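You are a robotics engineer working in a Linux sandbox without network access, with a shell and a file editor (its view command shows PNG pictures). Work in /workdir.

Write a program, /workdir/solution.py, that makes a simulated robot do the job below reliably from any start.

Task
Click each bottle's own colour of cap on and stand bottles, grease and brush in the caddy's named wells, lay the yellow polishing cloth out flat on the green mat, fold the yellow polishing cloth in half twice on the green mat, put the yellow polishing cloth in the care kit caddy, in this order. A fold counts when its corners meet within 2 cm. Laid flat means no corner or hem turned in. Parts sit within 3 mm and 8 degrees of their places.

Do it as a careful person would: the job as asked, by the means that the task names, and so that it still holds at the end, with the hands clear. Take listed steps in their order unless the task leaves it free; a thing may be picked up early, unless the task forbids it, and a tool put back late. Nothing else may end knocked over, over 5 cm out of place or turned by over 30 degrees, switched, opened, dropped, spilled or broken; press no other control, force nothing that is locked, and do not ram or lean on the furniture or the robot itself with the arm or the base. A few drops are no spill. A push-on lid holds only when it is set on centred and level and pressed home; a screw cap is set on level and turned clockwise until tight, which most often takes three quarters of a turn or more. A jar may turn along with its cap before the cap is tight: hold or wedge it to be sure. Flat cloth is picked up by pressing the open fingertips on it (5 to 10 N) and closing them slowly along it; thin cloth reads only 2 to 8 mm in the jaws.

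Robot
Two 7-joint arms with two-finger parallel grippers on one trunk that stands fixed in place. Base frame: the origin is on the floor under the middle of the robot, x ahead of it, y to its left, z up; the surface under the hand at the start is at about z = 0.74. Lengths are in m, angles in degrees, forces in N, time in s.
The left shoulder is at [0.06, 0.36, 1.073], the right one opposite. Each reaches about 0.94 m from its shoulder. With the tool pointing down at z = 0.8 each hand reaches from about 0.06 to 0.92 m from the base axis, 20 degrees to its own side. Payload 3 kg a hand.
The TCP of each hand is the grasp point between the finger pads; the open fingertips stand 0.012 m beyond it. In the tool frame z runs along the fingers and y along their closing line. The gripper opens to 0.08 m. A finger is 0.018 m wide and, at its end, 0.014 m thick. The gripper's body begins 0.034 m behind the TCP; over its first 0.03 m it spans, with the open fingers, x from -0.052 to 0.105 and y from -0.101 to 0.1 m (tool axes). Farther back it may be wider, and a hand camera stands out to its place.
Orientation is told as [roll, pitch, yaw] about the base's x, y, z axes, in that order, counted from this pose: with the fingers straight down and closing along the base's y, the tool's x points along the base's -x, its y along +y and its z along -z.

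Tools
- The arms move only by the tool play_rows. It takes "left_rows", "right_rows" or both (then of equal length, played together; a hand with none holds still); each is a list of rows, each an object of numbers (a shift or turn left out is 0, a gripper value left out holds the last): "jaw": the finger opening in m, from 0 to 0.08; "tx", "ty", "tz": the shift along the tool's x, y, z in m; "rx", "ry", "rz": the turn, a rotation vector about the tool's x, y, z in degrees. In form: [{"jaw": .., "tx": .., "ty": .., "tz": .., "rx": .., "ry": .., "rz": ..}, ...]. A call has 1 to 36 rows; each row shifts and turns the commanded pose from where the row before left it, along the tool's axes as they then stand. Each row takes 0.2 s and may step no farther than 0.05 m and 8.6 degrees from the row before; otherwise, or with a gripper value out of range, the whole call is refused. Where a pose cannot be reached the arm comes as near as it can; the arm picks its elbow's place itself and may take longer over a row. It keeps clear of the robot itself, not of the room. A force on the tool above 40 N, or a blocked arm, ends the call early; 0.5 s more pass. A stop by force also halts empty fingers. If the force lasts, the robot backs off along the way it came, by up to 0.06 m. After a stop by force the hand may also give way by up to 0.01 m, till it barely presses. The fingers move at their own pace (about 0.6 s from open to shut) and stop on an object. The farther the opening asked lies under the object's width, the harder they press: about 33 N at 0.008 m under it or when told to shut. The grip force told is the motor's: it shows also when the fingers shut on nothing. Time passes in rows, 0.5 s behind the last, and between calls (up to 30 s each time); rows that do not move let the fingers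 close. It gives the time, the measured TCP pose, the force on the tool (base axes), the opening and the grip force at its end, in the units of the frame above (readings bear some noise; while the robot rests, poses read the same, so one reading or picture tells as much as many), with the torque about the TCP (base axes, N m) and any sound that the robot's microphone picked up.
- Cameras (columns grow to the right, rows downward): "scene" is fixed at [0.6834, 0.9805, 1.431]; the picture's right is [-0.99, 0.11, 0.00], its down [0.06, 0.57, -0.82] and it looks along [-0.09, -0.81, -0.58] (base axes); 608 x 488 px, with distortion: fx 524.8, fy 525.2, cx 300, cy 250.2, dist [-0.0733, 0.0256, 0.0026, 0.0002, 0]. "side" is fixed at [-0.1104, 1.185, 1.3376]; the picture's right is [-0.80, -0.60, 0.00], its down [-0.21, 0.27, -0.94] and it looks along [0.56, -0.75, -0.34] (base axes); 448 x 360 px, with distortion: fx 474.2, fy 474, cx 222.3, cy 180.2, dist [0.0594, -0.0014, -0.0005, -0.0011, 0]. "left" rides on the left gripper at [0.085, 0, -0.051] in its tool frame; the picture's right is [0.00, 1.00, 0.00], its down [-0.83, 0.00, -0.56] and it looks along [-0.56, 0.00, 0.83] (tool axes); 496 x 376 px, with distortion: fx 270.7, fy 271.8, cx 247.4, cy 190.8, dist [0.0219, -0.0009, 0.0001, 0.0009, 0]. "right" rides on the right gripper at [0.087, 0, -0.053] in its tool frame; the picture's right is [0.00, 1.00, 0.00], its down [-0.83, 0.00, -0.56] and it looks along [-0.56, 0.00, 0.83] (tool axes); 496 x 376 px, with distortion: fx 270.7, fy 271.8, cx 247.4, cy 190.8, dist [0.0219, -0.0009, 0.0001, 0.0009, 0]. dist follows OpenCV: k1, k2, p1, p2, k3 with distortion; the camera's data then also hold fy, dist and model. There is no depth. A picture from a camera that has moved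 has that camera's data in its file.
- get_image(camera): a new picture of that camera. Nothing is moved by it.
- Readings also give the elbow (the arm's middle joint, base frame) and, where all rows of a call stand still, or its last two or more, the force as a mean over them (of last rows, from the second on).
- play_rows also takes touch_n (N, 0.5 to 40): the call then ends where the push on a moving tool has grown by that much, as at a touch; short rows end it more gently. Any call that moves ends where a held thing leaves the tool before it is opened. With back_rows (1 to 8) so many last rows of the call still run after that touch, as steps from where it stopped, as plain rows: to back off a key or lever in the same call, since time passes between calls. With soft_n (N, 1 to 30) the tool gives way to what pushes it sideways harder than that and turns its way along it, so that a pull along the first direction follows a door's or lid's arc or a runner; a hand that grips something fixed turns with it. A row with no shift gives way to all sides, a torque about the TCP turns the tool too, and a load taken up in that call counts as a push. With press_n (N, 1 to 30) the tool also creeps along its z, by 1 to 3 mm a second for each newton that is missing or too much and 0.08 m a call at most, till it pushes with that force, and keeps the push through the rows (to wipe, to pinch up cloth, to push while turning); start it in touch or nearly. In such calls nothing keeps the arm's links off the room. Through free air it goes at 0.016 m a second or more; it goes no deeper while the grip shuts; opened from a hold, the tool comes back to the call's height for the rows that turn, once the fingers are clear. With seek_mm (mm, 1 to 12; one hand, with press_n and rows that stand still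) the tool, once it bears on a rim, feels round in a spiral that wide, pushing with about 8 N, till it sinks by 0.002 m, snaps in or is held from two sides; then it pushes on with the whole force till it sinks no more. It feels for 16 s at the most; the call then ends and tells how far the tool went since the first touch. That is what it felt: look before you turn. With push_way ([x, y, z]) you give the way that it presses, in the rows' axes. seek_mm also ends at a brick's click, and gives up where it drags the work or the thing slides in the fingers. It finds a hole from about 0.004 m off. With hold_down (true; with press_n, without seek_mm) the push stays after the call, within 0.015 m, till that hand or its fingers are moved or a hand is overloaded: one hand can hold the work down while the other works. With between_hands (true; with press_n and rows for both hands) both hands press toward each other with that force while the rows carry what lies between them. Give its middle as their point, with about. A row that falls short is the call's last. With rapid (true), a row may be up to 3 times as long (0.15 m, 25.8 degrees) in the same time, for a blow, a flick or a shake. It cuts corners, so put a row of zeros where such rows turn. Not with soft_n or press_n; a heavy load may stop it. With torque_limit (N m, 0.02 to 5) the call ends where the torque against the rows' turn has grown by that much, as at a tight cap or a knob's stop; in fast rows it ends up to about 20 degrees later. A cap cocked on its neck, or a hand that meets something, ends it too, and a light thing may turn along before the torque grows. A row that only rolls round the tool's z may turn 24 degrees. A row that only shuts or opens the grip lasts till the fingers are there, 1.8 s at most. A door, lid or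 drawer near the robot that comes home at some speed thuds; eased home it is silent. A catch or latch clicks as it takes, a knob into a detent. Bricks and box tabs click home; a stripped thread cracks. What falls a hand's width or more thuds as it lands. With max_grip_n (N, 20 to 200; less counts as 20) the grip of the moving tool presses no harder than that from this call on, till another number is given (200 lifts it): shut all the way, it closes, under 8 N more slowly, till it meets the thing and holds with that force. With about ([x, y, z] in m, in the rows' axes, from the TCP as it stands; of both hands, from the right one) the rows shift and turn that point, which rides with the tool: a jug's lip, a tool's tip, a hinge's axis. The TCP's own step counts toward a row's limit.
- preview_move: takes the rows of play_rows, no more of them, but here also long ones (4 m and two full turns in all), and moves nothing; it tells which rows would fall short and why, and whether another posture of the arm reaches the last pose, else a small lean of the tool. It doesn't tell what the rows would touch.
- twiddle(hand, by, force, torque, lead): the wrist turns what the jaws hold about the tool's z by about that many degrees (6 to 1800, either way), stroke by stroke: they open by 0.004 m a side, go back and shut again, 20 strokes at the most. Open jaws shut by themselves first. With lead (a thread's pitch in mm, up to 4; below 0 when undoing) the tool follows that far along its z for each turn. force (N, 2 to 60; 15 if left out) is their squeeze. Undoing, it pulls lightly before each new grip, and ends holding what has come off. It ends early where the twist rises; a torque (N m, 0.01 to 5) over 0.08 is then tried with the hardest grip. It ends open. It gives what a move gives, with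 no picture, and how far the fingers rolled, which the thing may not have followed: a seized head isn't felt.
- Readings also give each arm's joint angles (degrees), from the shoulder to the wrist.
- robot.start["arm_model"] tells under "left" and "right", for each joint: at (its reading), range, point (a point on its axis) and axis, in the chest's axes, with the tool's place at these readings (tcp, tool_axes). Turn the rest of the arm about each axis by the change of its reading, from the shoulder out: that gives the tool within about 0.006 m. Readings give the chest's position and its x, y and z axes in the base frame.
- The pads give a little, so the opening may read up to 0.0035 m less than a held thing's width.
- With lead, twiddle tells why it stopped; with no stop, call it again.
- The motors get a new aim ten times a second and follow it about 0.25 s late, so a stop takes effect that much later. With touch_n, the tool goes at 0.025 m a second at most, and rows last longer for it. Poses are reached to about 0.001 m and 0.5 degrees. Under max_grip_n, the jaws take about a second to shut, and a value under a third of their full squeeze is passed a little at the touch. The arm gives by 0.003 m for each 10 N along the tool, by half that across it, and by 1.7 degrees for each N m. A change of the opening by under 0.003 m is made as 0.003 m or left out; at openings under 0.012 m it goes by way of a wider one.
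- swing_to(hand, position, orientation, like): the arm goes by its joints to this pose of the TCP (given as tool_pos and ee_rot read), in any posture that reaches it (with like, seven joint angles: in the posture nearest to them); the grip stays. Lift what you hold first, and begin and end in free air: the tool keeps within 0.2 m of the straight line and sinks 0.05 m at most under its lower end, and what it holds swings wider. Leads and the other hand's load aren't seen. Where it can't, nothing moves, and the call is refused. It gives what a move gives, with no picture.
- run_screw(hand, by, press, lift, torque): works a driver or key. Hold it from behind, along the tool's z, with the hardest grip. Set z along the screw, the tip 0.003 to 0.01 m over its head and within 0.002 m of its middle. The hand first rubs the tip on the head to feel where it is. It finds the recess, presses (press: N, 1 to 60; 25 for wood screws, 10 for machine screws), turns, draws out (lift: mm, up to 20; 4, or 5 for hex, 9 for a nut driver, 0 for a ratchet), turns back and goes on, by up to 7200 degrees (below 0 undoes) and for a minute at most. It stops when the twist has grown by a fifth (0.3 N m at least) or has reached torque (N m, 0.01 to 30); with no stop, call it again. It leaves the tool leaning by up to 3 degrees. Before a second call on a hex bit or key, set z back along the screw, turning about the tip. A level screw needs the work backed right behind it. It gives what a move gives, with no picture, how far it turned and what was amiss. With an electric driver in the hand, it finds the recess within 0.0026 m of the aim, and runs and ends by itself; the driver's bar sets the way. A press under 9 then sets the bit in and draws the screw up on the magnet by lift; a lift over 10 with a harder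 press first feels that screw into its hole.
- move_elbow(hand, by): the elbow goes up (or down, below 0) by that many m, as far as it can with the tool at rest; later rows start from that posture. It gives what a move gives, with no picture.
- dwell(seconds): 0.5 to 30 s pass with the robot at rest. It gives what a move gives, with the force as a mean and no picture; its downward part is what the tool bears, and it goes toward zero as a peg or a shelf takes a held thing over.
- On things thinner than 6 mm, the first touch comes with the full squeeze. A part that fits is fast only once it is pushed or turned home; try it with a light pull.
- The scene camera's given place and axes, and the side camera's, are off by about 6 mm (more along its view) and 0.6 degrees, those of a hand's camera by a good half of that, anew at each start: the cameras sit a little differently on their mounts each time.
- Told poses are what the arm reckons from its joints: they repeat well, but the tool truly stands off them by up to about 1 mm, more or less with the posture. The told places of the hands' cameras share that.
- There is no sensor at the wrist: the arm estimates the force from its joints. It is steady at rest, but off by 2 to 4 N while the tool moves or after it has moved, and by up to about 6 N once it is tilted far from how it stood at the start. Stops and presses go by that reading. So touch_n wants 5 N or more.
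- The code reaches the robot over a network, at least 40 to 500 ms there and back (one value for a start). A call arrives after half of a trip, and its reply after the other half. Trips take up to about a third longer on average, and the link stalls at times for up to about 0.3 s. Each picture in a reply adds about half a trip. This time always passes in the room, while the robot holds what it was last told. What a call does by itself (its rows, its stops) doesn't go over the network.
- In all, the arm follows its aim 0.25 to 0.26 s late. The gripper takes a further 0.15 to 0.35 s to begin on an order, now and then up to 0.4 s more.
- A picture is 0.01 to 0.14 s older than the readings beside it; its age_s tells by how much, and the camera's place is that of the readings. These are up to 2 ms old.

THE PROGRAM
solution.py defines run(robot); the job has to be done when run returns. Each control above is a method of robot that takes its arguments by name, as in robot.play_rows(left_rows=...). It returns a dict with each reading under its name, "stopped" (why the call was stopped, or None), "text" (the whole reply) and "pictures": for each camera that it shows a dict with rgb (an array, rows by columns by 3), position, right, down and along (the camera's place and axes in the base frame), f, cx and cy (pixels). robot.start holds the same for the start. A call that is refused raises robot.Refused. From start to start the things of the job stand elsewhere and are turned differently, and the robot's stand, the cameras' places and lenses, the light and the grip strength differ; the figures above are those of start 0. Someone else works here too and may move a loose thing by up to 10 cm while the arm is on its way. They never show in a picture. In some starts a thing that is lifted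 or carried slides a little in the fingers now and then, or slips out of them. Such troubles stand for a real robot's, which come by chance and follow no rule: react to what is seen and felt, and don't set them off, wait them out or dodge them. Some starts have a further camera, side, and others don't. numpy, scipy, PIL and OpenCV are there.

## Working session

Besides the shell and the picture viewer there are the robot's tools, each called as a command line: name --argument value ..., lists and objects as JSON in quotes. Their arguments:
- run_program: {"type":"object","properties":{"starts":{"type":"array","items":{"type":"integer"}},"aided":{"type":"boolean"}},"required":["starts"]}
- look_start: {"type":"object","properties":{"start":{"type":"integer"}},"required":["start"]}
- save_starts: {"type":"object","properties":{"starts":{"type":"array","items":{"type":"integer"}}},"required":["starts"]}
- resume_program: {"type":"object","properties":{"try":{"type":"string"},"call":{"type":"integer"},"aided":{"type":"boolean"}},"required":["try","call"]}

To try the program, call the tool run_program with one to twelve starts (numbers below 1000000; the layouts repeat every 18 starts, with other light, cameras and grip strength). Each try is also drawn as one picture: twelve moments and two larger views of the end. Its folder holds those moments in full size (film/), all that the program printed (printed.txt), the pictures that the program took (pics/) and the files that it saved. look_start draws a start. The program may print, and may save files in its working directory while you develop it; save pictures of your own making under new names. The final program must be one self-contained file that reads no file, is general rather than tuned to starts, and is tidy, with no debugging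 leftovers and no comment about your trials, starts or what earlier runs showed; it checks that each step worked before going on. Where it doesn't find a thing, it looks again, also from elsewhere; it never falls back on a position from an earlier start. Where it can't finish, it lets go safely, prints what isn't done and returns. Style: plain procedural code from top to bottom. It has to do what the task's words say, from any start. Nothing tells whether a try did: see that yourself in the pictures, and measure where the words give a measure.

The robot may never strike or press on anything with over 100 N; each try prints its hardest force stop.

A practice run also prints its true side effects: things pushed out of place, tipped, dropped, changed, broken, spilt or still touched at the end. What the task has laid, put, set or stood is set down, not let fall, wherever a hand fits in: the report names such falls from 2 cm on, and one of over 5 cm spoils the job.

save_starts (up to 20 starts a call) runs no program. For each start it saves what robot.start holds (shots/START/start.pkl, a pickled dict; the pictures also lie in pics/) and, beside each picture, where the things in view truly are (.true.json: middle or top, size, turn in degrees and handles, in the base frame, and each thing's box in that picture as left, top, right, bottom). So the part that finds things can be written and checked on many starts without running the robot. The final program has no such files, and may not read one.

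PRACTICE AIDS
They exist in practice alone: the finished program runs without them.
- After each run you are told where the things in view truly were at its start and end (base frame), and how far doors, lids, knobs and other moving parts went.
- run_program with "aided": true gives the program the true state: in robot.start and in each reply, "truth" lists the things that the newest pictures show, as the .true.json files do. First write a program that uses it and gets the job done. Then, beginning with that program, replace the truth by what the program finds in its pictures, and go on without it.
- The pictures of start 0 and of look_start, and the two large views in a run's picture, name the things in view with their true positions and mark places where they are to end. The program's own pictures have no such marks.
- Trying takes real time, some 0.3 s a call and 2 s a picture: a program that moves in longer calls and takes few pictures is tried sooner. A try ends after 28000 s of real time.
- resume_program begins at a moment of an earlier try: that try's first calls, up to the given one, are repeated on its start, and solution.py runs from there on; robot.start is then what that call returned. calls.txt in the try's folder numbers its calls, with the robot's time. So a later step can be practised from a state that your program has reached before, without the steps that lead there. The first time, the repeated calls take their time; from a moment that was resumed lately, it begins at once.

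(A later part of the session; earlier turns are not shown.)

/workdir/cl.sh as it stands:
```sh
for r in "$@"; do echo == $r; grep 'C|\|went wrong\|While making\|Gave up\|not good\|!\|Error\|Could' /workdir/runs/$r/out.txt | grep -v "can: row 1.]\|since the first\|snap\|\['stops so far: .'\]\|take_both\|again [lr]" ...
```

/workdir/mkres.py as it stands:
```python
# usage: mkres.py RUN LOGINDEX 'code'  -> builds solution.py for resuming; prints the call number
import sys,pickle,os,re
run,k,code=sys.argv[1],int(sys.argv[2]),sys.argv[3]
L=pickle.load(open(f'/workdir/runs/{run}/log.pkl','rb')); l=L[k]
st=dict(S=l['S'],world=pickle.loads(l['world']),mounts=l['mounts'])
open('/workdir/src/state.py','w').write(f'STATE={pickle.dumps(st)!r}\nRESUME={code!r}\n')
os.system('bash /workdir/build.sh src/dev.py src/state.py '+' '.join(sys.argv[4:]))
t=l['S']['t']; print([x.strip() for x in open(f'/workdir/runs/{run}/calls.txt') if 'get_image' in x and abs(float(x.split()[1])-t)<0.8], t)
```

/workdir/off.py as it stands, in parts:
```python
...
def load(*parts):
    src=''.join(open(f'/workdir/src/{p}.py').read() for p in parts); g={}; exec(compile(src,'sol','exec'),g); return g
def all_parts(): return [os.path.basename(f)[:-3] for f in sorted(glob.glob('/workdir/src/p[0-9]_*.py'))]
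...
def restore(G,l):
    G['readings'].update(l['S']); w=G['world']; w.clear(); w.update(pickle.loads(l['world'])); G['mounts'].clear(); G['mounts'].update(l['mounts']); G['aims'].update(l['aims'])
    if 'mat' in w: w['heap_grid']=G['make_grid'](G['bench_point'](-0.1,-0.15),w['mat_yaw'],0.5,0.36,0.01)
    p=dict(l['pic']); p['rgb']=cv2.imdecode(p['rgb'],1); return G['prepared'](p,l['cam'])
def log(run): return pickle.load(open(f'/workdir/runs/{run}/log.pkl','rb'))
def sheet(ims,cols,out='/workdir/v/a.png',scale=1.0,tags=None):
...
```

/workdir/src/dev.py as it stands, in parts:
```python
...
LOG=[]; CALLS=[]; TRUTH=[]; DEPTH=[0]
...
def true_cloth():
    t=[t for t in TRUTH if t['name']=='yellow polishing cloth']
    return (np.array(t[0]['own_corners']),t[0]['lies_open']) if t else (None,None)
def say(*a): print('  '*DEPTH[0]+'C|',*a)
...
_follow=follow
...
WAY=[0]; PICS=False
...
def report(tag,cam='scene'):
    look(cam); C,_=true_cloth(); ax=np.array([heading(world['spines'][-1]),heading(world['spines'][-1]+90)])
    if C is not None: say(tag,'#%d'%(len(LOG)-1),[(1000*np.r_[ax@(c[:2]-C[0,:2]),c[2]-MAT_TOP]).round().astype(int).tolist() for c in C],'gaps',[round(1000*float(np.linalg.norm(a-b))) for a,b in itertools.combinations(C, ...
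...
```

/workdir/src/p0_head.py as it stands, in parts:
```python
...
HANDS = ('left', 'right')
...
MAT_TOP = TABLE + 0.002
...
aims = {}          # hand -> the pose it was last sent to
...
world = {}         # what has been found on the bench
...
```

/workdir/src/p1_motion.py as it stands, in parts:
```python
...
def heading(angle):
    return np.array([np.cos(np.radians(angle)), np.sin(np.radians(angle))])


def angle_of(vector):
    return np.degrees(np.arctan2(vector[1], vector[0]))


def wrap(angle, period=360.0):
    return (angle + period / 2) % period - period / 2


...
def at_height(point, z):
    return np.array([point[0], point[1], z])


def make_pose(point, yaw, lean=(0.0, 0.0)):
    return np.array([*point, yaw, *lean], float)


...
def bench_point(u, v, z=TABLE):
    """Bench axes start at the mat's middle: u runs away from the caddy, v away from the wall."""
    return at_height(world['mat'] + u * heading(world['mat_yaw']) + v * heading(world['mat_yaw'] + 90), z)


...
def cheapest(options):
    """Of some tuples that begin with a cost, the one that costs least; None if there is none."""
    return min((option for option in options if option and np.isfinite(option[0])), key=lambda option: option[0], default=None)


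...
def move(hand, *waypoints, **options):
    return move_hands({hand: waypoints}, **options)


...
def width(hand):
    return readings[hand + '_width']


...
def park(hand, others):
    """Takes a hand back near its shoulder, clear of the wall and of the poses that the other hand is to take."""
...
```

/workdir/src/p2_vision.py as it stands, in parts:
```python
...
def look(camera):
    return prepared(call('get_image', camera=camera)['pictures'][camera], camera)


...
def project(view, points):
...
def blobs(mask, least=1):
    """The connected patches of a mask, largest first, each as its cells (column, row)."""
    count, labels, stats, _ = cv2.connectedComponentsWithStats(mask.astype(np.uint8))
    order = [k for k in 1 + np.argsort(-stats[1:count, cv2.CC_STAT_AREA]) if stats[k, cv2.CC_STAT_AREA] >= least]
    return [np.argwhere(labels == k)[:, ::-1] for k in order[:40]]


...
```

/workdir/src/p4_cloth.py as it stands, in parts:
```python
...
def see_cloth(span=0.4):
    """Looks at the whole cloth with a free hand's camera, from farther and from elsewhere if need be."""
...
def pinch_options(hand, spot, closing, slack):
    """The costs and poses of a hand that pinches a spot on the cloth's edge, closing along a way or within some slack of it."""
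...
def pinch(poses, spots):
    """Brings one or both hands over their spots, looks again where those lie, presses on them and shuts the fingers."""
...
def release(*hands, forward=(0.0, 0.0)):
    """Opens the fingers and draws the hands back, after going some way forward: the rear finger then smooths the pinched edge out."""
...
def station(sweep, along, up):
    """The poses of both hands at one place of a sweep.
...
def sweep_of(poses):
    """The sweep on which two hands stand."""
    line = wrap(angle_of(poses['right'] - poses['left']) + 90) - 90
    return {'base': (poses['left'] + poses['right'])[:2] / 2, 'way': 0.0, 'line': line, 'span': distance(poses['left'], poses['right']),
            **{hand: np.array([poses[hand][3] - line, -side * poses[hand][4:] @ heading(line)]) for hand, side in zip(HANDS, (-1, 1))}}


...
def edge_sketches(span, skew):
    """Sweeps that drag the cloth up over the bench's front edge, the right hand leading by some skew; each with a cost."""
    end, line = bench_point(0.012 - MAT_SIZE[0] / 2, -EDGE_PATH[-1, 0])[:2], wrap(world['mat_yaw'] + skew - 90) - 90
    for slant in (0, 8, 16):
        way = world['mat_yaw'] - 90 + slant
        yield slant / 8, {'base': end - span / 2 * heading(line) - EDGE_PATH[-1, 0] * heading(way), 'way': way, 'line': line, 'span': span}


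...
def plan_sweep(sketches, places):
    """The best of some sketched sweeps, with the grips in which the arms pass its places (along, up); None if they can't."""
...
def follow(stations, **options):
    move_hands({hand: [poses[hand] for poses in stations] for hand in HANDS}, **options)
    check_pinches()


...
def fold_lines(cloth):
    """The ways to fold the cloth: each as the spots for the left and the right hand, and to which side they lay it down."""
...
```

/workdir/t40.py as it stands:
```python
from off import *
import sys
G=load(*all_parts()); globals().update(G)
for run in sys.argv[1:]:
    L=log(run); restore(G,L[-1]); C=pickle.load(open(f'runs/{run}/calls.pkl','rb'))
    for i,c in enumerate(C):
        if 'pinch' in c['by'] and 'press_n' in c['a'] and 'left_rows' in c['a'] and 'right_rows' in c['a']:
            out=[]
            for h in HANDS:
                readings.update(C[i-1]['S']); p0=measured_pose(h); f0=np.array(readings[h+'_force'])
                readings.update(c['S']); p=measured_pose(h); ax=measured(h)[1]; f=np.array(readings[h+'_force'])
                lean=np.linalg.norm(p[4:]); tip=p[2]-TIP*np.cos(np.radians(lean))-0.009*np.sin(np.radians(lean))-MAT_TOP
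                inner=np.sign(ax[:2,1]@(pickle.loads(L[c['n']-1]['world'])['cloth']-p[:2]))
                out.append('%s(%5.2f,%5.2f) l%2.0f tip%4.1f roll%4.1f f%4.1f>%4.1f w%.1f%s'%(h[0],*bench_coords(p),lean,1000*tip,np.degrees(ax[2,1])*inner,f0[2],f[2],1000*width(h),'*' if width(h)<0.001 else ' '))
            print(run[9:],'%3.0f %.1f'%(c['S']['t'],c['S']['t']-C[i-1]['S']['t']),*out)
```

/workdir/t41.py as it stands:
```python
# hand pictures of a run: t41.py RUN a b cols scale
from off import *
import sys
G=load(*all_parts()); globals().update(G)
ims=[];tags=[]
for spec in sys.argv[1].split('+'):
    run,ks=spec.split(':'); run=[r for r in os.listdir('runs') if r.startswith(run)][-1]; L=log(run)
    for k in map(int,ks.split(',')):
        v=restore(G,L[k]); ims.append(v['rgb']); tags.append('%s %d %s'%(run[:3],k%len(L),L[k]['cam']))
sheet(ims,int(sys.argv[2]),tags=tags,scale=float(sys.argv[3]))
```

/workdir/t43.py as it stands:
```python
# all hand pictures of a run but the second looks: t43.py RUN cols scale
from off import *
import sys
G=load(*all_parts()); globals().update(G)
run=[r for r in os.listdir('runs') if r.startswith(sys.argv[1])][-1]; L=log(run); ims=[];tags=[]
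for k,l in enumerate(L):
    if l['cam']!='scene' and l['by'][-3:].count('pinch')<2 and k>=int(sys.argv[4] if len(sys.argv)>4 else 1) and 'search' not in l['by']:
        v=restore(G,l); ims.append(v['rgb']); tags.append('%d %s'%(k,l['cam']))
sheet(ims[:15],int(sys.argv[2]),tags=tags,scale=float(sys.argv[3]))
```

View /workdir/v/a.png

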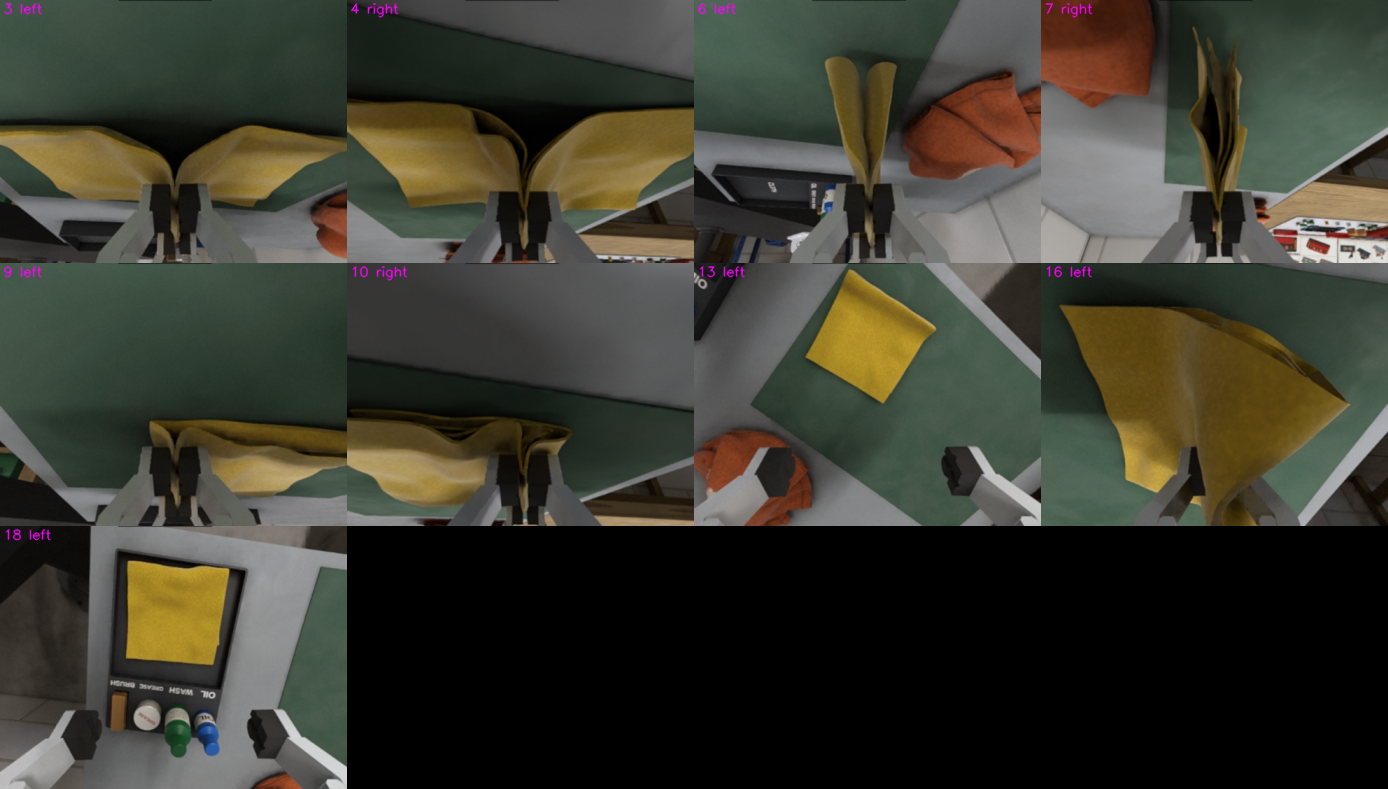

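```bash
cd /workdir && cat > src/exp6.py <<'E'

def rolled(poses, way, roll):
    return {h: make_pose(p[:3], p[3], p[4:] - roll * heading(way)) for h, p in poses.items()}
def lay_folded(sweep0):
    WAY[0]=sweep0['way']
    follow([station(sweep0,0.0,0.06),station(sweep0,0.0,0.17)],step=0.012)
    now=sweep_of(aims); now['span']=sweep0['span']; path=np.array(XPATH)
    sweep=plan_sweep(edge_sketches(now['span'],0.0),path[:,:2])
    WAY[0]=sweep['way']
    goal={**sweep,'base':sweep['base']+path[0,0]*heading(sweep['way']),'way':0.0}
    follow([station({key: now[key] + share * (goal[key] - now[key]) for key in now}, 0.0, path[0, 1]) for share in (0.25,0.5,0.75,1.0)], step=0.025, rest=3)
    follow([rolled(station(sweep,*place[:2]),sweep['way'],place[2]) for place in path[1:]],step=0.01)
    release(*HANDS, forward=0.025 * heading(sweep['way']))
    world['cloth'], world['spines'] = bench_point(-0.15,0.03)[:2], [world['spines'][0]+sweep['line']-sweep0['line'],sweep['way']]
    report('folded')
E
python3 mkres.py 055_start19 13 'globals()["PICS"]=True
globals()["XPATH"]=[(-0.21,0.17,0),(-0.21,0.06,0),(-0.17,0.035,0),(0.02,0.023,0)]
cloth_step()
see_cloth(0.3)' src/exp6.py
```

```text
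['266 513.1 s get_image'] 513.0
```

resume_program --try "055_start19" --call 266 --aided true

```text
start 19: the program ran to its end; ended at 575 s after 36 calls; force stops 0; side effects: none; picture: runs/062_start19/film.png
truly, at the start (base frame, m): oil bottle middle [0.608, 0.11, 0.784], turned -133.0 degrees; wash bottle middle [0.654, 0.0, 0.789], turned 94.0 degrees; grease tub middle [0.544, 0.149, 0.759], turned -122.0 degrees; chain brush middle [0.477, 0.229, 0.758], turned -60.0 degrees; bottle cap middle [0.408, 0.288, 0.75], turned -146.0 degrees; bottle cap middle [0.438, 0.323, 0.75], turned 42.0 degrees; yellow polishing cloth middle [0.632, -0.114, 0.755], its own corners [[0.617, -0.138, 0.741], [0.556, -0.068, 0.741], [0.617, -0.172, 0.759], [0.7, -0.228, 0.741]], 28% lying open; green mat top [0.709, 0.38, 0.742], turned 135.0 degrees; care kit caddy top [0.377, 0.121, 0.744], turned -135.0 degrees; care kit caddy middle [0.408, 0.09, 0.751], turned -135.0 degrees; orange t-shirt middle [0.799, 0.089, 0.762], its own corners (two of the hem, then the upper outer ends) [[0.818, 0.141, 0.743], [0.8, 0.082, 0.742], [0.732, 0.11, 0.741], [0.911, 0.039, 0.741]], the middle of its top edge [0.792, 0.032, 0.742], 22% lying open
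truly, at the end (base frame, m): oil bottle middle [0.523, 0.07, 0.788], turned -131.0 degrees; wash bottle middle [0.493, 0.04, 0.793], turned 109.0 degrees; grease tub middle [0.461, 0.006, 0.763], turned -164.0 degrees; chain brush middle [0.429, -0.026, 0.762], turned -134.0 degrees; bottle cap middle [0.523, 0.07, 0.826], turned -171.0 degrees; bottle cap middle [0.493, 0.04, 0.836], turned 56.0 degrees; yellow polishing cloth middle [0.575, 0.286, 0.746], its own corners [[0.482, 0.293, 0.746], [0.483, 0.274, 0.741], [0.486, 0.287, 0.75], [0.484, 0.299, 0.748]], 28% lying open; green mat top [0.709, 0.38, 0.742], turned 135.0 degrees; care kit caddy top [0.377, 0.121, 0.744], turned -135.0 degrees; orange t-shirt middle [0.799, 0.089, 0.762], its own corners (two of the hem, then the upper outer ends) [[0.818, 0.141, 0.743], [0.8, 0.082, 0.742], [0.732, 0.11, 0.741], [0.911, 0.039, 0.741]], the middle of its top edge [0.792, 0.032, 0.742], 22% lying open; care kit caddy middle [0.408, 0.09, 0.751], turned -135.0 degrees
```

```bash
cd /workdir && W=260 bash cl.sh 062_start19; python3 t40.py 062_start19; python3 t43.py 062 4 0.7
```

```text
== 062_start19
see #0 t515 open 0.51 area 0.54 286x143 gaps [10, 274, 277, 271, 275, 7]
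pinch #5 l w3.7  r w4.1 
sweep span 0.103 base [-0.16  0.  ] way -90 line -180 L[ 0 24] R[180  24] gap 0.012
hang #8 w [3.7, 4.1] [[6, -64, -138], [18, -80, -121], [-21, -66, -127], [-16, -59, -138]]
down #11 w [3.7, 4.1] [[-120, -68, -20], [-105, -80, -24], [-123, -66, -16], [-123, -64, -18]]
folded #12 [[0, 0, 4], [14, -13, -1], [7, -1, 8], [-3, 6, 6]] gaps [20, 8, 7, 16, 26, 12]
see #13 t575 open 0.28 area 0.29 151x147 gaps [20, 8, 7, 16, 26, 12]
19 542 4.8 l(-0.07, 0.02) l18 tip 2.0 roll-0.1 f-0.1> 5.3 w4.4  r(-0.16,-0.00) l18 tip 2.7 roll-0.3 f-0.1> 8.9 w9.6 
```

View /workdir/v/a.png

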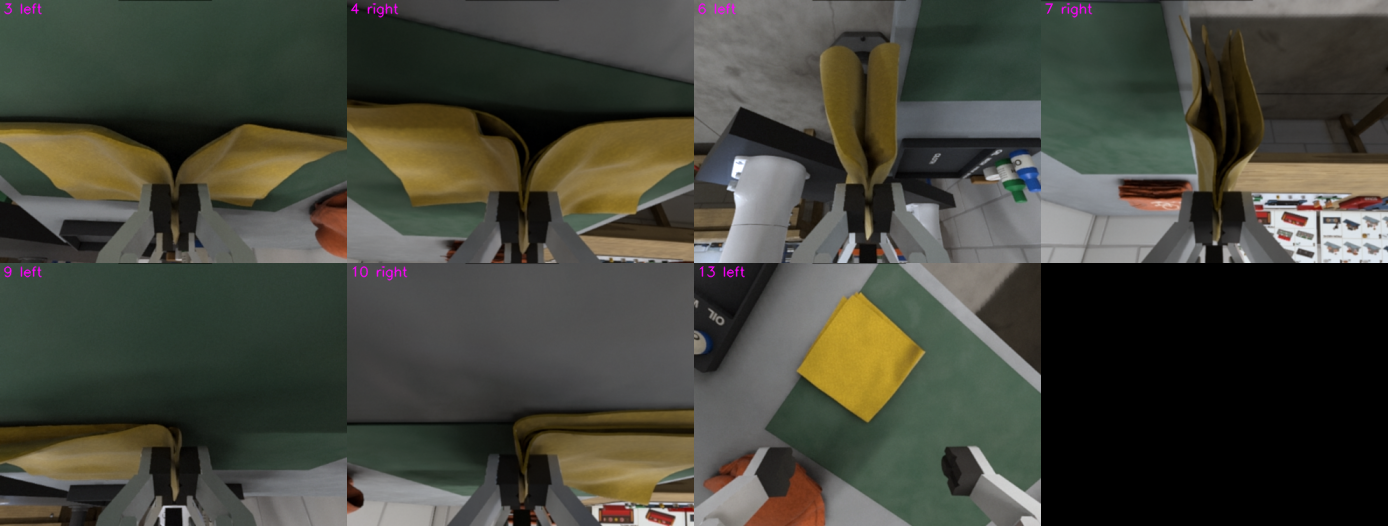

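```bash
cd /workdir && cat > src/exp6.py <<'E'

def rolled(poses, way, roll):
    return {h: make_pose(p[:3], p[3], p[4:] - roll * heading(way)) for h, p in poses.items()}
def lay_folded(sweep):
    WAY[0]=sweep['way']; st=lambda p:rolled(station(sweep,*p[:2]),sweep['way'],p[2])
    _follow([st((0,0.06,0))],step=0.012); here=0
    for k,path in enumerate(XPATHS):
        say('path',path)
        follow([st((here-0.06,0.165,0)),st(path[0])],step=0.025,rest=3)
        follow([st(p) for p in path[1:]],step=0.01); here=path[-1][0]
    _follow([st((here+0.005,0.024,0))],step=0.01)
    release(*HANDS, forward=0.025 * heading(sweep['way']))
    world['cloth'], world['spines'] = sweep['base'], world['spines'] + [sweep['way']]
    report('folded')
E
python3 mkres.py 055_start19 13 'globals()["PICS"]=True
globals()["XPATHS"]=[[(-0.15,0.155,0),(-0.05,0.1,0),(0.07,0.03,0)],[(-0.15,0.155,0),(-0.1,0.13,0),(-0.03,0.11,0),(0.07,0.03,0)],[(-0.15,0.155,0),(-0.09,0.09,0),(-0.03,0.045,0),(0.07,0.035,0)],[(-0.15,0.155,35),(-0.05,0.1,35),(0.03,0.055,35),(0.07,0.035,22)]]
cloth_step()
see_cloth(0.3)' src/exp6.py
```

```text
['266 513.1 s get_image'] 513.0
```

resume_program --try "055_start19" --call 266 --aided true

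```text
start 19: the program ran to its end; ended at 606 s after 60 calls; force stops 0; side effects: none; picture: runs/063_start19/film.png
truly, at the start (base frame, m): oil bottle middle [0.608, 0.11, 0.784], turned -133.0 degrees; wash bottle middle [0.654, 0.0, 0.789], turned 94.0 degrees; grease tub middle [0.544, 0.149, 0.759], turned -122.0 degrees; chain brush middle [0.477, 0.229, 0.758], turned -60.0 degrees; bottle cap middle [0.408, 0.288, 0.75], turned -146.0 degrees; bottle cap middle [0.438, 0.323, 0.75], turned 42.0 degrees; yellow polishing cloth middle [0.632, -0.114, 0.755], its own corners [[0.617, -0.138, 0.741], [0.556, -0.068, 0.741], [0.617, -0.172, 0.759], [0.7, -0.228, 0.741]], 28% lying open; green mat top [0.709, 0.38, 0.742], turned 135.0 degrees; care kit caddy top [0.377, 0.121, 0.744], turned -135.0 degrees; care kit caddy middle [0.408, 0.09, 0.751], turned -135.0 degrees; orange t-shirt middle [0.799, 0.089, 0.762], its own corners (two of the hem, then the upper outer ends) [[0.818, 0.141, 0.743], [0.8, 0.082, 0.742], [0.732, 0.11, 0.741], [0.911, 0.039, 0.741]], the middle of its top edge [0.792, 0.032, 0.742], 22% lying open
truly, at the end (base frame, m): oil bottle middle [0.523, 0.07, 0.788], turned -131.0 degrees; wash bottle middle [0.493, 0.04, 0.793], turned 109.0 degrees; grease tub middle [0.461, 0.006, 0.763], turned -164.0 degrees; chain brush middle [0.429, -0.026, 0.762], turned -134.0 degrees; bottle cap middle [0.523, 0.07, 0.826], turned -171.0 degrees; bottle cap middle [0.493, 0.04, 0.836], turned 56.0 degrees; yellow polishing cloth middle [0.598, 0.315, 0.746], its own corners [[0.627, 0.223, 0.744], [0.616, 0.221, 0.75], [0.609, 0.231, 0.743], [0.627, 0.226, 0.743]], 27% lying open; green mat top [0.709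, 0.38, 0.742], turned 135.0 degrees; care kit caddy top [0.377, 0.121, 0.744], turned -135.0 degrees; orange t-shirt middle [0.799, 0.089, 0.762], its own corners (two of the hem, then the upper outer ends) [[0.818, 0.141, 0.743], [0.8, 0.082, 0.742], [0.732, 0.11, 0.741], [0.911, 0.039, 0.741]], the middle of its top edge [0.792, 0.032, 0.742], 22% lying open; care kit caddy middle [0.408, 0.09, 0.751], turned -135.0 degrees
```

```bash
cd /workdir && W=260 bash cl.sh 063_start19; python3 t40.py 063_start19; python3 t41.py 063:10,16,22,28,9,15,21,27 4 0.7
```

```text
== 063_start19
see #0 t515 open 0.51 area 0.54 286x143 gaps [10, 274, 277, 271, 275, 7]
pinch #5 l w4.1  r w4.8 
path [(-0.15, 0.155, 0), (-0.05, 0.1, 0), (0.07, 0.03, 0)]
hang #8 w [4.4, 4.8] [[-17, 63, -140], [-24, 72, -129], [16, 64, -133], [3, 64, -141]]
down #11 w [4.4, 4.8] [[-117, 76, -29], [-109, 83, -24], [-92, 81, -29], [-116, 67, -29]]
path [(-0.15, 0.155, 0), (-0.1, 0.13, 0), (-0.03, 0.11, 0), (0.07, 0.03, 0)]
hang #14 w [4.4, 4.8] [[-20, 63, -140], [-27, 72, -129], [5, 63, -135], [-3, 65, -142]]
down #17 w [4.4, 4.8] [[-118, 75, -28], [-110, 81, -22], [-97, 78, -29], [-116, 69, -29]]
path [(-0.15, 0.155, 0), (-0.09, 0.09, 0), (-0.03, 0.045, 0), (0.07, 0.035, 0)]
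hang #20 w [4.4, 4.8] [[-23, 64, -140], [-28, 73, -129], [-2, 64, -135], [-6, 67, -142]]
down #23 w [4.4, 4.8] [[-116, 74, -33], [-110, 80, -28], [-89, 75, -34], [-114, 71, -34]]
path [(-0.15, 0.155, 35), (-0.05, 0.1, 35), (0.03, 0.055, 35), (0.07, 0.035, 22)]
hang #26 w [4.1, 4.4] [[-22, 65, -139], [-29, 73, -126], [-11, 60, -136], [-17, 68, -139]]
down #29 w [4.1, 4.4] [[-129, 67, -33], [-123, 74, -28], [-107, 69, -34], [-124, 65, -34]]
folded #30 [[0, 0, 2], [8, 8, 8], [19, 3, 1], [2, -3, 1]] gaps [13, 20, 3, 14, 14, 19]
see #31 t605 open 0.27 area 0.29 150x145 gaps [13, 20, 3, 14, 14, 19]
19 543 4.8 l(-0.07, 0.02) l18 tip 1.9 roll 0.2 f-0.4> 9.7 w4.4  r(-0.16,-0.00) l18 tip 2.5 roll-0.2 f 0.3> 8.6 w5.9 
```

View /workdir/v/a.png

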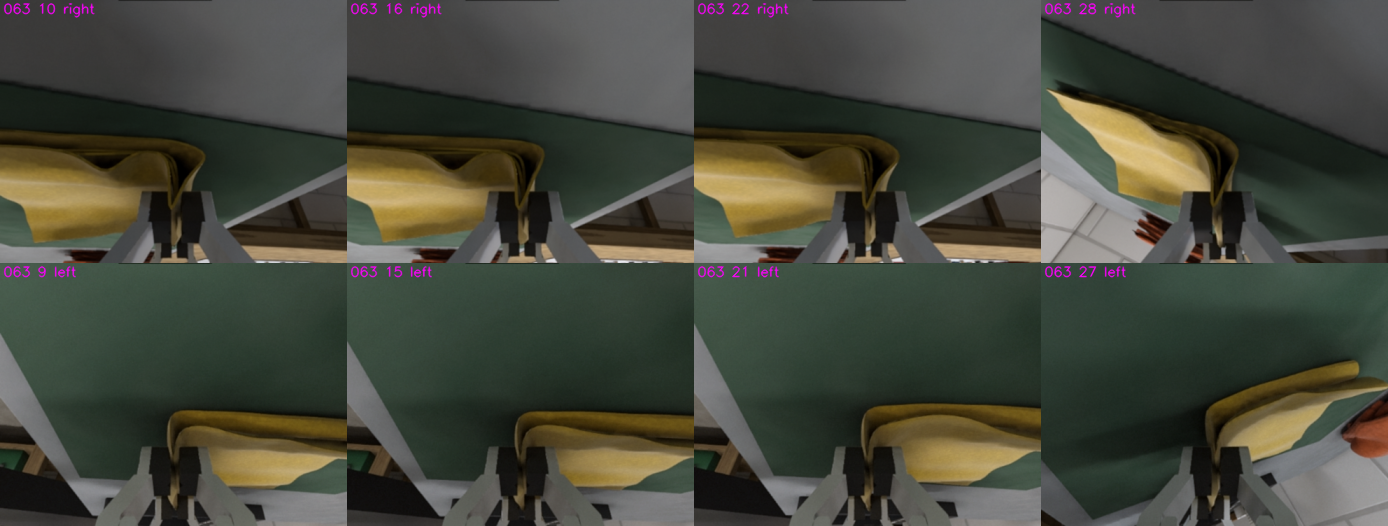

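```bash
cd /workdir && ls runs | awk -F_ '{print $1}' | uniq -c | awk '{printf "%s:%s ",$2,$1}'; echo; for r in runs/0[345]*; do g=$(grep -h -o 'gaps \[[^]]*\]' $r/out.txt 2>/dev/null | uniq | awk -F'[][, ]+' '{m=0;n=0;for(i=2;i<=7;i++){if($i<45)n++}; if(n>=2)printf "%s ",$0}' | sed 's/gaps //g'); [ -n "$g" ] && echo $(basename $r) $g; done | cut -c1-260; grep -n "def fold" -A48 src_bak6/p4_cloth.py | sed -n 1,110p
```

```text
002:1 003:4 004:2 005:1 006:1 007:1 008:4 009:1 010:1 012:6 013:6 014:8 015:1 016:1 017:1 018:1 019:1 020:1 021:1 022:1 023:1 024:1 025:1 026:1 027:1 028:1 029:1 030:1 031:1 032:1 033:1 034:1 035:1 036:1 037:1 038:1 039:1 040:1 041:2 042:3 043:1 044:1 045:1 046:1 047:1 048:1 049:1 050:8 051:1 052:1 053:1 054:12 055:1 056:1 057:1 058:1 059:1 060:1 061:1 062:1 063:1 
032_start1 [13, 268, 267, 271, 271, 11] [13, 268, 269, 270, 271, 10] [26, 54, 38, 31, 13, 18]
033_start1 [20, 263, 271, 275, 283, 9] [20, 262, 269, 274, 281, 8]
034_start1 [12, 269, 271, 272, 274, 7] [11, 267, 269, 271, 274, 8] [26, 56, 164, 33, 148, 153]
035_start1 [12, 269, 271, 272, 274, 7] [10, 269, 271, 273, 275, 7]
036_start1 [11, 267, 269, 271, 274, 8]
037_start1 [11, 267, 269, 271, 274, 8]
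038_start1 [11, 267, 269, 271, 274, 8] [63, 41, 42, 44, 42, 6]
039_start1 [11, 267, 269, 271, 274, 8] [14, 16, 15, 12, 17, 25]
043_start1 [12, 19, 12, 16, 17, 18]
044_start1 [12, 19, 12, 16, 17, 18] [11, 17, 12, 7, 23, 29]
045_start1 [12, 19, 12, 16, 17, 18] [12, 20, 14, 15, 17, 19] [13, 19, 11, 13, 15, 20] [13, 16, 8, 12, 15, 21]
046_start1 [12, 19, 12, 16, 17, 18] [40, 101, 119, 134, 155, 22]
047_start1 [12, 19, 12, 16, 17, 18] [119, 131, 122, 12, 23, 26]
048_start1 [12, 19, 12, 16, 17, 18] [3, 24, 10, 25, 13, 21]
049_start1 [12, 19, 12, 16, 17, 18] [13, 13, 16, 12, 20, 19] [13, 7, 20, 8, 21, 16] [11, 7, 21, 7, 22, 16] [13, 6, 25, 8, 30, 25]
051_start1 [-0.004, 0.013, 0.015, 0.023, 0.032] [-0.005, 0.012, 0.013, 0.022, 0.031]
054_start19 [4, 268, 268, 271, 271, 20] [5, 267, 267, 271, 271, 20] [4, 180, 18, 184, 21, 168] [21, 141, 18, 152, 32, 148]
055_start19 [10, 275, 277, 272, 274, 8] [10, 274, 277, 271, 275, 7] [77, 64, 2, 18, 77, 64]
056_start19 [24, 290, 276, 272, 257, 31] [24, 291, 278, 273, 258, 31] [25, 292, 278, 272, 257, 32]
057_start19 [10, 274, 277, 271, 275, 7]
058_start19 [10, 274, 277, 271, 275, 7] [43, 244, 269, 205, 233, 36]
059_start19 [10, 274, 277, 271, 275, 7] [61, 48, 7, 18, 65, 50]
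336:def folding_sweep(cloth, poses):
337-    """The sweep on which two hands fold the cloth, once they have pinched it."""
338-    sweep = sweep_of(poses)
339-    line = sweep['line'] + wrap(rectangle(cloth['outline'])[1] - sweep['line'], 90)
340-    way = line - cloth_side(cloth, poses)
341-    return {**sweep, 'line': line, 'way': way, 'base': sweep['base'] - FOLD_PATH[0, 0] * heading(way)}
342-
343-
344:def folding_cost(cloth, poses, points):
345-    stations = [station(folding_sweep(cloth, poses), *place) for place in FOLD_PATH[[1, -1]]]
346-    return sum(strain(hand, [poses[hand] for poses in stations], points) for hand in HANDS) + max(map(crowding, stations))
347-
348-
349-def lower_corner(hand, near, outward, way):
350-    """Where the corner of the cloth's lower half lies that a hand is heading for."""
351-    cloth = find_cloth(look(hand), MAT_TOP + 0.004)
352-    lying = cloth['outline'][(cloth['outline'] - aims[hand][:2]) @ way < -0.01] if cloth else np.zeros((0, 2))
353-    tip = tip_of(lying, near, outward - way, 0.08)
354-    if tip is None:
355-        raise Trouble("the cloth's lower half is not where it was left")
356-    return tip
357-
358-
359-def on_lower_corners(sweep, layers):
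360-    """The sweep, moved so that it ends on the corners of the lower half. The hand that holds a fold follows the other one."""
361-    way, line, overhang = heading(sweep['way']), heading(sweep['line']), PINCHES[layers]['inset'] - 0.004
362-    ends, shifts = {hand: sweep['base'] + side * sweep['span'] / 2 * line for hand, side in zip(HANDS, (-1, 1))}, {}
363-    for hand, outward in zip(HANDS, (-line, line)):
364-        if layers == 1 or outward @ heading(world['spines'][0]) < 0:
365-            shifts[hand] = lower_corner(hand, ends[hand], outward, way) - overhang * outward - ends[hand]
366-    left, right = (ends[hand] + shifts.get(hand, shifts.get(OTHER[hand])) for hand in HANDS)
367-    turn = wrap(angle_of(right - left) - sweep['line'])
368-    return {**sweep, 'base': (left + right) / 2, 'way': sweep['way'] + turn, 'line': sweep['line'] + turn,
369-            'span': min(distance(left, right), SIDE / layers - 2 * overhang)}
370-
371-
372:def fold(cloth, layers):
373-    """Takes a side by its corners, lifts it, and lays it over on to the opposite side. Tells whether the hands can get at one."""
374-    points, tips = clutter('yellow', 'orange'), box_tips(cloth)
375-    sides = [(tips[k], tips[(k + 1) % 4]) for k in range(0, 4, layers)]
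376-    best = cheapest((cost + folding_cost(cloth, poses, points), poses, {'left': left, 'right': right})
377-                    for side in sides for left, right in (side, side[::-1]) for cost, poses in pair_options(left, right, 0, layers))
378-    if best:
379-        pinch(*best[1:], layers)
380-        lay_over(folding_sweep(cloth, aims), layers)
381-    return bool(best)
382-
383-
384-def lay_over(sweep, layers):
385-    """Carries the pinched side over, correcting the aim on the way by the corners that it is to meet."""
386-    follow([station(sweep, *place) for place in FOLD_PATH[:-4]], step=0.012)
387-    for place in FOLD_PATH[-4:-1]:
388-        follow([station(sweep, *place)], step=0.012)
389-        sweep = on_lower_corners(sweep, layers)
390-    along, up = LANDING[layers]
391-    follow([station(sweep, along + 0.012, up + 0.012), station(sweep, along, up)], step=0.008)
392-    release(*HANDS, forward=-0.008 * heading(sweep['way']))
393-    world['cloth'], world['spines'] = sweep['base'] + SIDE / 4 * heading(sweep['way']), world['spines'][:layers - 1] + [sweep['way']]
394-
395-
396-def turn_strip(cloth):
397-    """Presses the open fingers on the once folded cloth and slides it to where both hands can fold it again."""
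398-    hand, run = strong_hand(), FOLD_PATH[0, 0]
399-    places = np.array([(run, TIP), *FOLD_PATH[[1, -1]]])
400-    sweep = plan_sweep(open_sketches(SIDE / 2 - 0.03, places, (run + 0.02 - SIDE, run + 0.02)), places)
401-    if sweep is None:
402-        raise Trouble('the arms have no way to fold the cloth again')
403-    here, along, _, _ = rectangle(cloth['outline'])
404-    there, points = sweep['base'] + (run + 0.02 - SIDE / 2) * heading(sweep['way']), clutter('yellow', 'orange')
405-    starts, ends = (poses_at(hand, at_height(place, MAT_TOP + TIP), [yaw - 90, yaw + 90], 0.08, points)
406-                    for place, yaw in ((here, along), (there, sweep['way'])))
407-    best = cheapest((a[0] + b[0] + abs(a[1][3] - b[1][3]) / 20, a[1], b[1]) for a, b in itertools.product(starts, ends))
408-    if best is None:
409-        raise Trouble('no hand can turn the cloth')
410-    _, start, end = best
411-    make_way(hand, [start, end])
412-    travel(hand, shifted(start, dz=0.05), jaw=0.08)
413-    move(hand, shifted(start, dz=0.01), step=0.015)
414-    call('play_rows', **{hand + '_rows': [{}] * 7}, press_n=7)
415-    aims[hand] = measured_pose(hand)
416-    move(hand, make_pose(at_height(end, aims[hand][2]), end[3]), step=0.006, turn=4, press_n=7)
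417-    move(hand, shifted(end, dz=0.06), step=0.02)
418-    world['cloth'], world['spines'] = there, [world['spines'][0] + end[3] - start[3]]
419-
420-
```

```bash
cd /workdir && cat > src/exp7.py <<'E'

def rep1(tag,hand,way):
    look(hand); look('scene'); C,_=true_cloth(); ax=np.array([heading(way),heading(way+90)]); p=aims[hand]
    if C is not None: say(tag,'#%d'%(len(LOG)-1),'w %.1f'%(1000*width(hand)),[(1000*np.r_[ax@(c[:2]-p[:2]),c[2]-p[2]]).round().astype(int).tolist() for c in C],'max gap',max(round(1000*float(np.linalg.norm(a-b))) for a,b in itertools.combinations(C,2)))
def diamond(paths,t0=18,t1=-27):
    cloth=see_cloth(0.4); hand='left'
    spot=[s for s in next(fold_lines(cloth))[0].values() if s['kind']=='double'][0]; inw=spot['inward']
    opts=[o for o in pinch_options(hand,spot,angle_of(inw)+90,0) if abs(o[1][4:]@inw-t0)<1]
    park('right',[cheapest(opts)[1]])
    pose=cheapest(opts)[1]; pinch({hand:pose},{hand:spot}); p=aims[hand].copy()
    move(hand,make_pose(at_height(p,MAT_TOP+0.21),p[3],t1*inw),step=0.012,rest=3)
    for kind,path in paths:
        say('path',kind,path)
        way=world['mat_yaw']-90; side=wrap(way-angle_of(inw),360); turn=wrap(side-90,180); x=heading(angle_of(inw)+turn)
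        st=lambda q:make_pose(bench_point(-0.09,-q[0],MAT_TOP+q[1]),p[3]+turn,q[3]*x-q[2]*heading(way))
        move(hand,make_pose(at_height(aims[hand][:2]-0.06*heading(way)*(aims[hand][2]<0.9),MAT_TOP+0.21),aims[hand][3],aims[hand][4:]),st((path[0][0],0.21,0,t1)),st(path[0]),step=0.025,rest=5); rep1('hang',hand,way)
        move(hand,*[st(q) for q in path[1:]],step=0.012); rep1('down',hand,way)
    release(hand,forward=0.025*heading(way)); world['spines']=[way,way]; world['cloth']=bench_point(-0.09,0.04)[:2]; report('folded'); see_cloth(0.3)
E
python3 mkres.py 055_start19 13 'O=[(-0.16,0.2,0,-27),(-0.1,0.16,0,-27),(-0.02,0.125,0,-27),(0.11,0.03,0,-20)]
R=[(-0.16,0.2,45,-20),(-0.1,0.15,45,-20),(0.04,0.075,45,-20),(0.09,0.04,20,-15)]
E=[(-0.225,0.21,0,-27),(-0.225,0.07,0,-27),(-0.17,0.04,0,-27),(0.06,0.025,0,-20)]
diamond([("open",O),("roll",R),("edge",E)])' src/exp7.py
```

```text
['266 513.1 s get_image'] 513.0
```

resume_program --try "055_start19" --call 266 --aided true

```text
start 19: the program ran to its end; ended at 583 s after 38 calls; force stops 0; side effects: none; picture: runs/064_start19/film.png
truly, at the start (base frame, m): oil bottle middle [0.608, 0.11, 0.784], turned -133.0 degrees; wash bottle middle [0.654, 0.0, 0.789], turned 94.0 degrees; grease tub middle [0.544, 0.149, 0.759], turned -122.0 degrees; chain brush middle [0.477, 0.229, 0.758], turned -60.0 degrees; bottle cap middle [0.408, 0.288, 0.75], turned -146.0 degrees; bottle cap middle [0.438, 0.323, 0.75], turned 42.0 degrees; yellow polishing cloth middle [0.632, -0.114, 0.755], its own corners [[0.617, -0.138, 0.741], [0.556, -0.068, 0.741], [0.617, -0.172, 0.759], [0.7, -0.228, 0.741]], 28% lying open; green mat top [0.709, 0.38, 0.742], turned 135.0 degrees; care kit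 caddy top [0.377, 0.121, 0.744], turned -135.0 degrees; care kit caddy middle [0.408, 0.09, 0.751], turned -135.0 degrees; orange t-shirt middle [0.799, 0.089, 0.762], its own corners (two of the hem, then the upper outer ends) [[0.818, 0.141, 0.743], [0.8, 0.082, 0.742], [0.732, 0.11, 0.741], [0.911, 0.039, 0.741]], the middle of its top edge [0.792, 0.032, 0.742], 22% lying open
truly, at the end (base frame, m): oil bottle middle [0.523, 0.07, 0.788], turned -131.0 degrees; wash bottle middle [0.493, 0.04, 0.793], turned 109.0 degrees; grease tub middle [0.461, 0.006, 0.763], turned -164.0 degrees; chain brush middle [0.429, -0.026, 0.762], turned -134.0 degrees; bottle cap middle [0.523, 0.07, 0.826], turned -171.0 degrees; bottle cap middle [0.493, 0.04, 0.836], turned 56.0 degrees; yellow polishing cloth middle [0.641, 0.316, 0.746], its own corners [[0.569, 0.371, 0.748], [0.567, 0.367, 0.746], [0.557, 0.355, 0.75], [0.567, 0.373, 0.752]], 28% lying open; green mat top [0.709, 0.38, 0.742], turned 135.0 degrees; care kit caddy top [0.377, 0.121, 0.744], turned -135.0 degrees; orange t-shirt middle [0.799, 0.089, 0.762], its own corners (two of the hem, then the upper outer ends) [[0.818, 0.141, 0.743], [0.8, 0.082, 0.742], [0.732, 0.11, 0.741], [0.911, 0.039, 0.741]], the middle of its top edge [0.792, 0.032, 0.742], 22% lying open; care kit caddy middle [0.408, 0.09, 0.751], turned -135.0 degrees; folded orange t-shirt middle [0.94, 0.648, 0.792], turned -135.0 degrees
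```

```bash
cd /workdir && W=260 bash cl.sh 064_start19; python3 t41.py 064:3,4,5,6,7,8,9,10,11,12,13,14,16 4 0.65
```

```text
== 064_start19
see #0 t515 open 0.51 area 0.54 286x143 gaps [10, 274, 277, 271, 275, 7]
pinch #2 l w4.4 
path open [(-0.16, 0.2, 0, -27), (-0.1, 0.16, 0, -27), (-0.02, 0.125, 0, -27), (0.11, 0.03, 0, -20)]
hang #4 w 4.4 [[0, 14, -185], [7, 5, -186], [-21, -6, -180], [-17, 11, -184]] max gap 30
down #6 w 4.4 [[-161, -8, -27], [-157, -16, -27], [-160, -33, -23], [-165, -15, -24]] max gap 25
path roll [(-0.16, 0.2, 45, -20), (-0.1, 0.15, 45, -20), (0.04, 0.075, 45, -20), (0.09, 0.04, 20, -15)]
hang #8 w 4.4 [[-10, -16, -182], [-9, -25, -183], [-29, -30, -171], [-24, -11, -181]] max gap 26
down #10 w 4.4 [[-166, -25, -36], [-161, -32, -36], [-159, -41, -33], [-168, -21, -32]] max gap 22
path edge [(-0.225, 0.21, 0, -27), (-0.225, 0.07, 0, -27), (-0.17, 0.04, 0, -27), (0.06, 0.025, 0, -20)]
hang #12 w 4.4 [[-3, 11, -187], [0, 2, -186], [-16, -8, -181], [-13, 11, -186]] max gap 23
down #14 w 4.4 [[-160, -15, -19], [-160, -19, -21], [-158, -35, -17], [-164, -15, -16]] max gap 21
folded #15 [[0, 0, 6], [1, -4, 4], [3, -20, 8], [-3, 0, 10]] gaps [5, 20, 5, 16, 8, 21]
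see #16 t583 open 0.28 area 0.29 150x149 gaps [5, 20, 5, 16, 8, 21]
```

View /workdir/v/a.png

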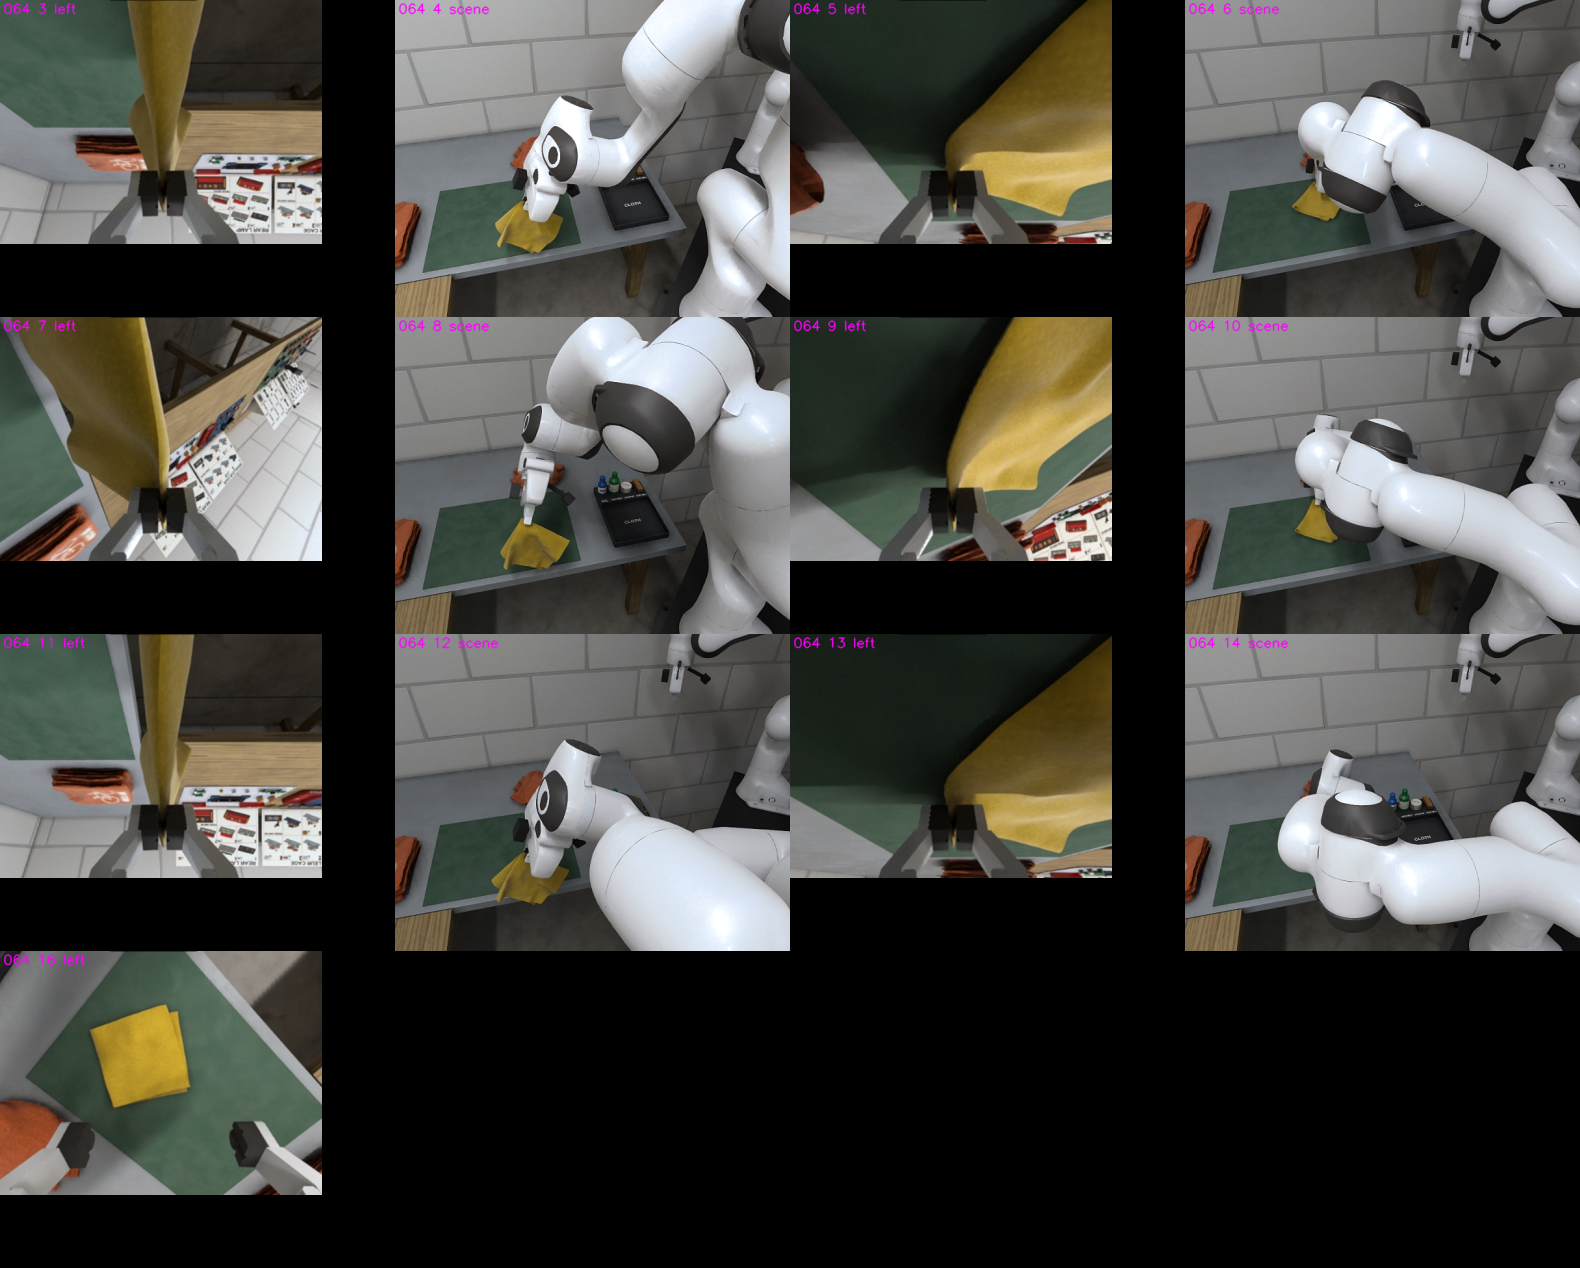

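```bash
cd /workdir && cat > t44.py <<'E'
# zoomed crops round the cloth with true corners: t44.py 064:4,8 cols zoom
from off import *
import sys
G=load(*all_parts()); globals().update(G)
ims=[];tags=[]
for spec in sys.argv[1].split('+'):
    run,ks=spec.split(':'); run=[r for r in os.listdir('runs') if r.startswith(run)][-1]; L=log(run)
    for k in map(int,ks.split(',')):
        v=restore(G,L[k]); m=v['yellow']>0.5; b=blobs(m,50)
        c=b[0].mean(0) if b else np.array([240,190]); R=int(sys.argv[4]) if len(sys.argv)>4 else 90; z=float(sys.argv[3])
        M=np.array([[z,0,z*(R-c[0])],[0,z,z*(R-c[1])]]); im=cv2.warpAffine(np.clip(v['rgb']*1.3,0,255).astype(np.uint8),M,(int(2*R*z),)*2,flags=cv2.INTER_CUBIC)
        t=[t for t in L[k]['truth'] or [] if t['name']=='yellow polishing cloth']
        if t:
            for i,p in enumerate(project(v,np.array(t[0]['own_corners']))):
                q=tuple((M@[*p,1]).astype(int).tolist()); cv2.circle(im,q,3,(255,0,0),-1); cv2.putText(im,str(i),q,0,0.6,(255,255,255),1)
        ims.append(im); tags.append('%s %d'%(run[:3],k))
sheet(ims,int(sys.argv[2]),tags=tags,scale=1)
E
python3 t44.py 064:2,4,8,12,0,16 3 2.6 95; grep 'C|' runs/055_start19/out.txt | grep "hang\|down\|folded" | head -3 | cut -c1-200
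```

```text
C| hang #7 w [2.6, 2.6] [[0, -139, -138], [-5, -139, -139], [2, 136, -136], [15, 137, -135]]
C| down #10 w [2.6, 2.6] [[-105, -138, -24], [-111, -135, -16], [-105, 137, -23], [-97, 140, -24]]
C| folded #11 [[0, 0, 1], [-7, 3, 8], [0, 275, 2], [8, 277, 1]] gaps [10, 275, 277, 272, 274, 8]
```

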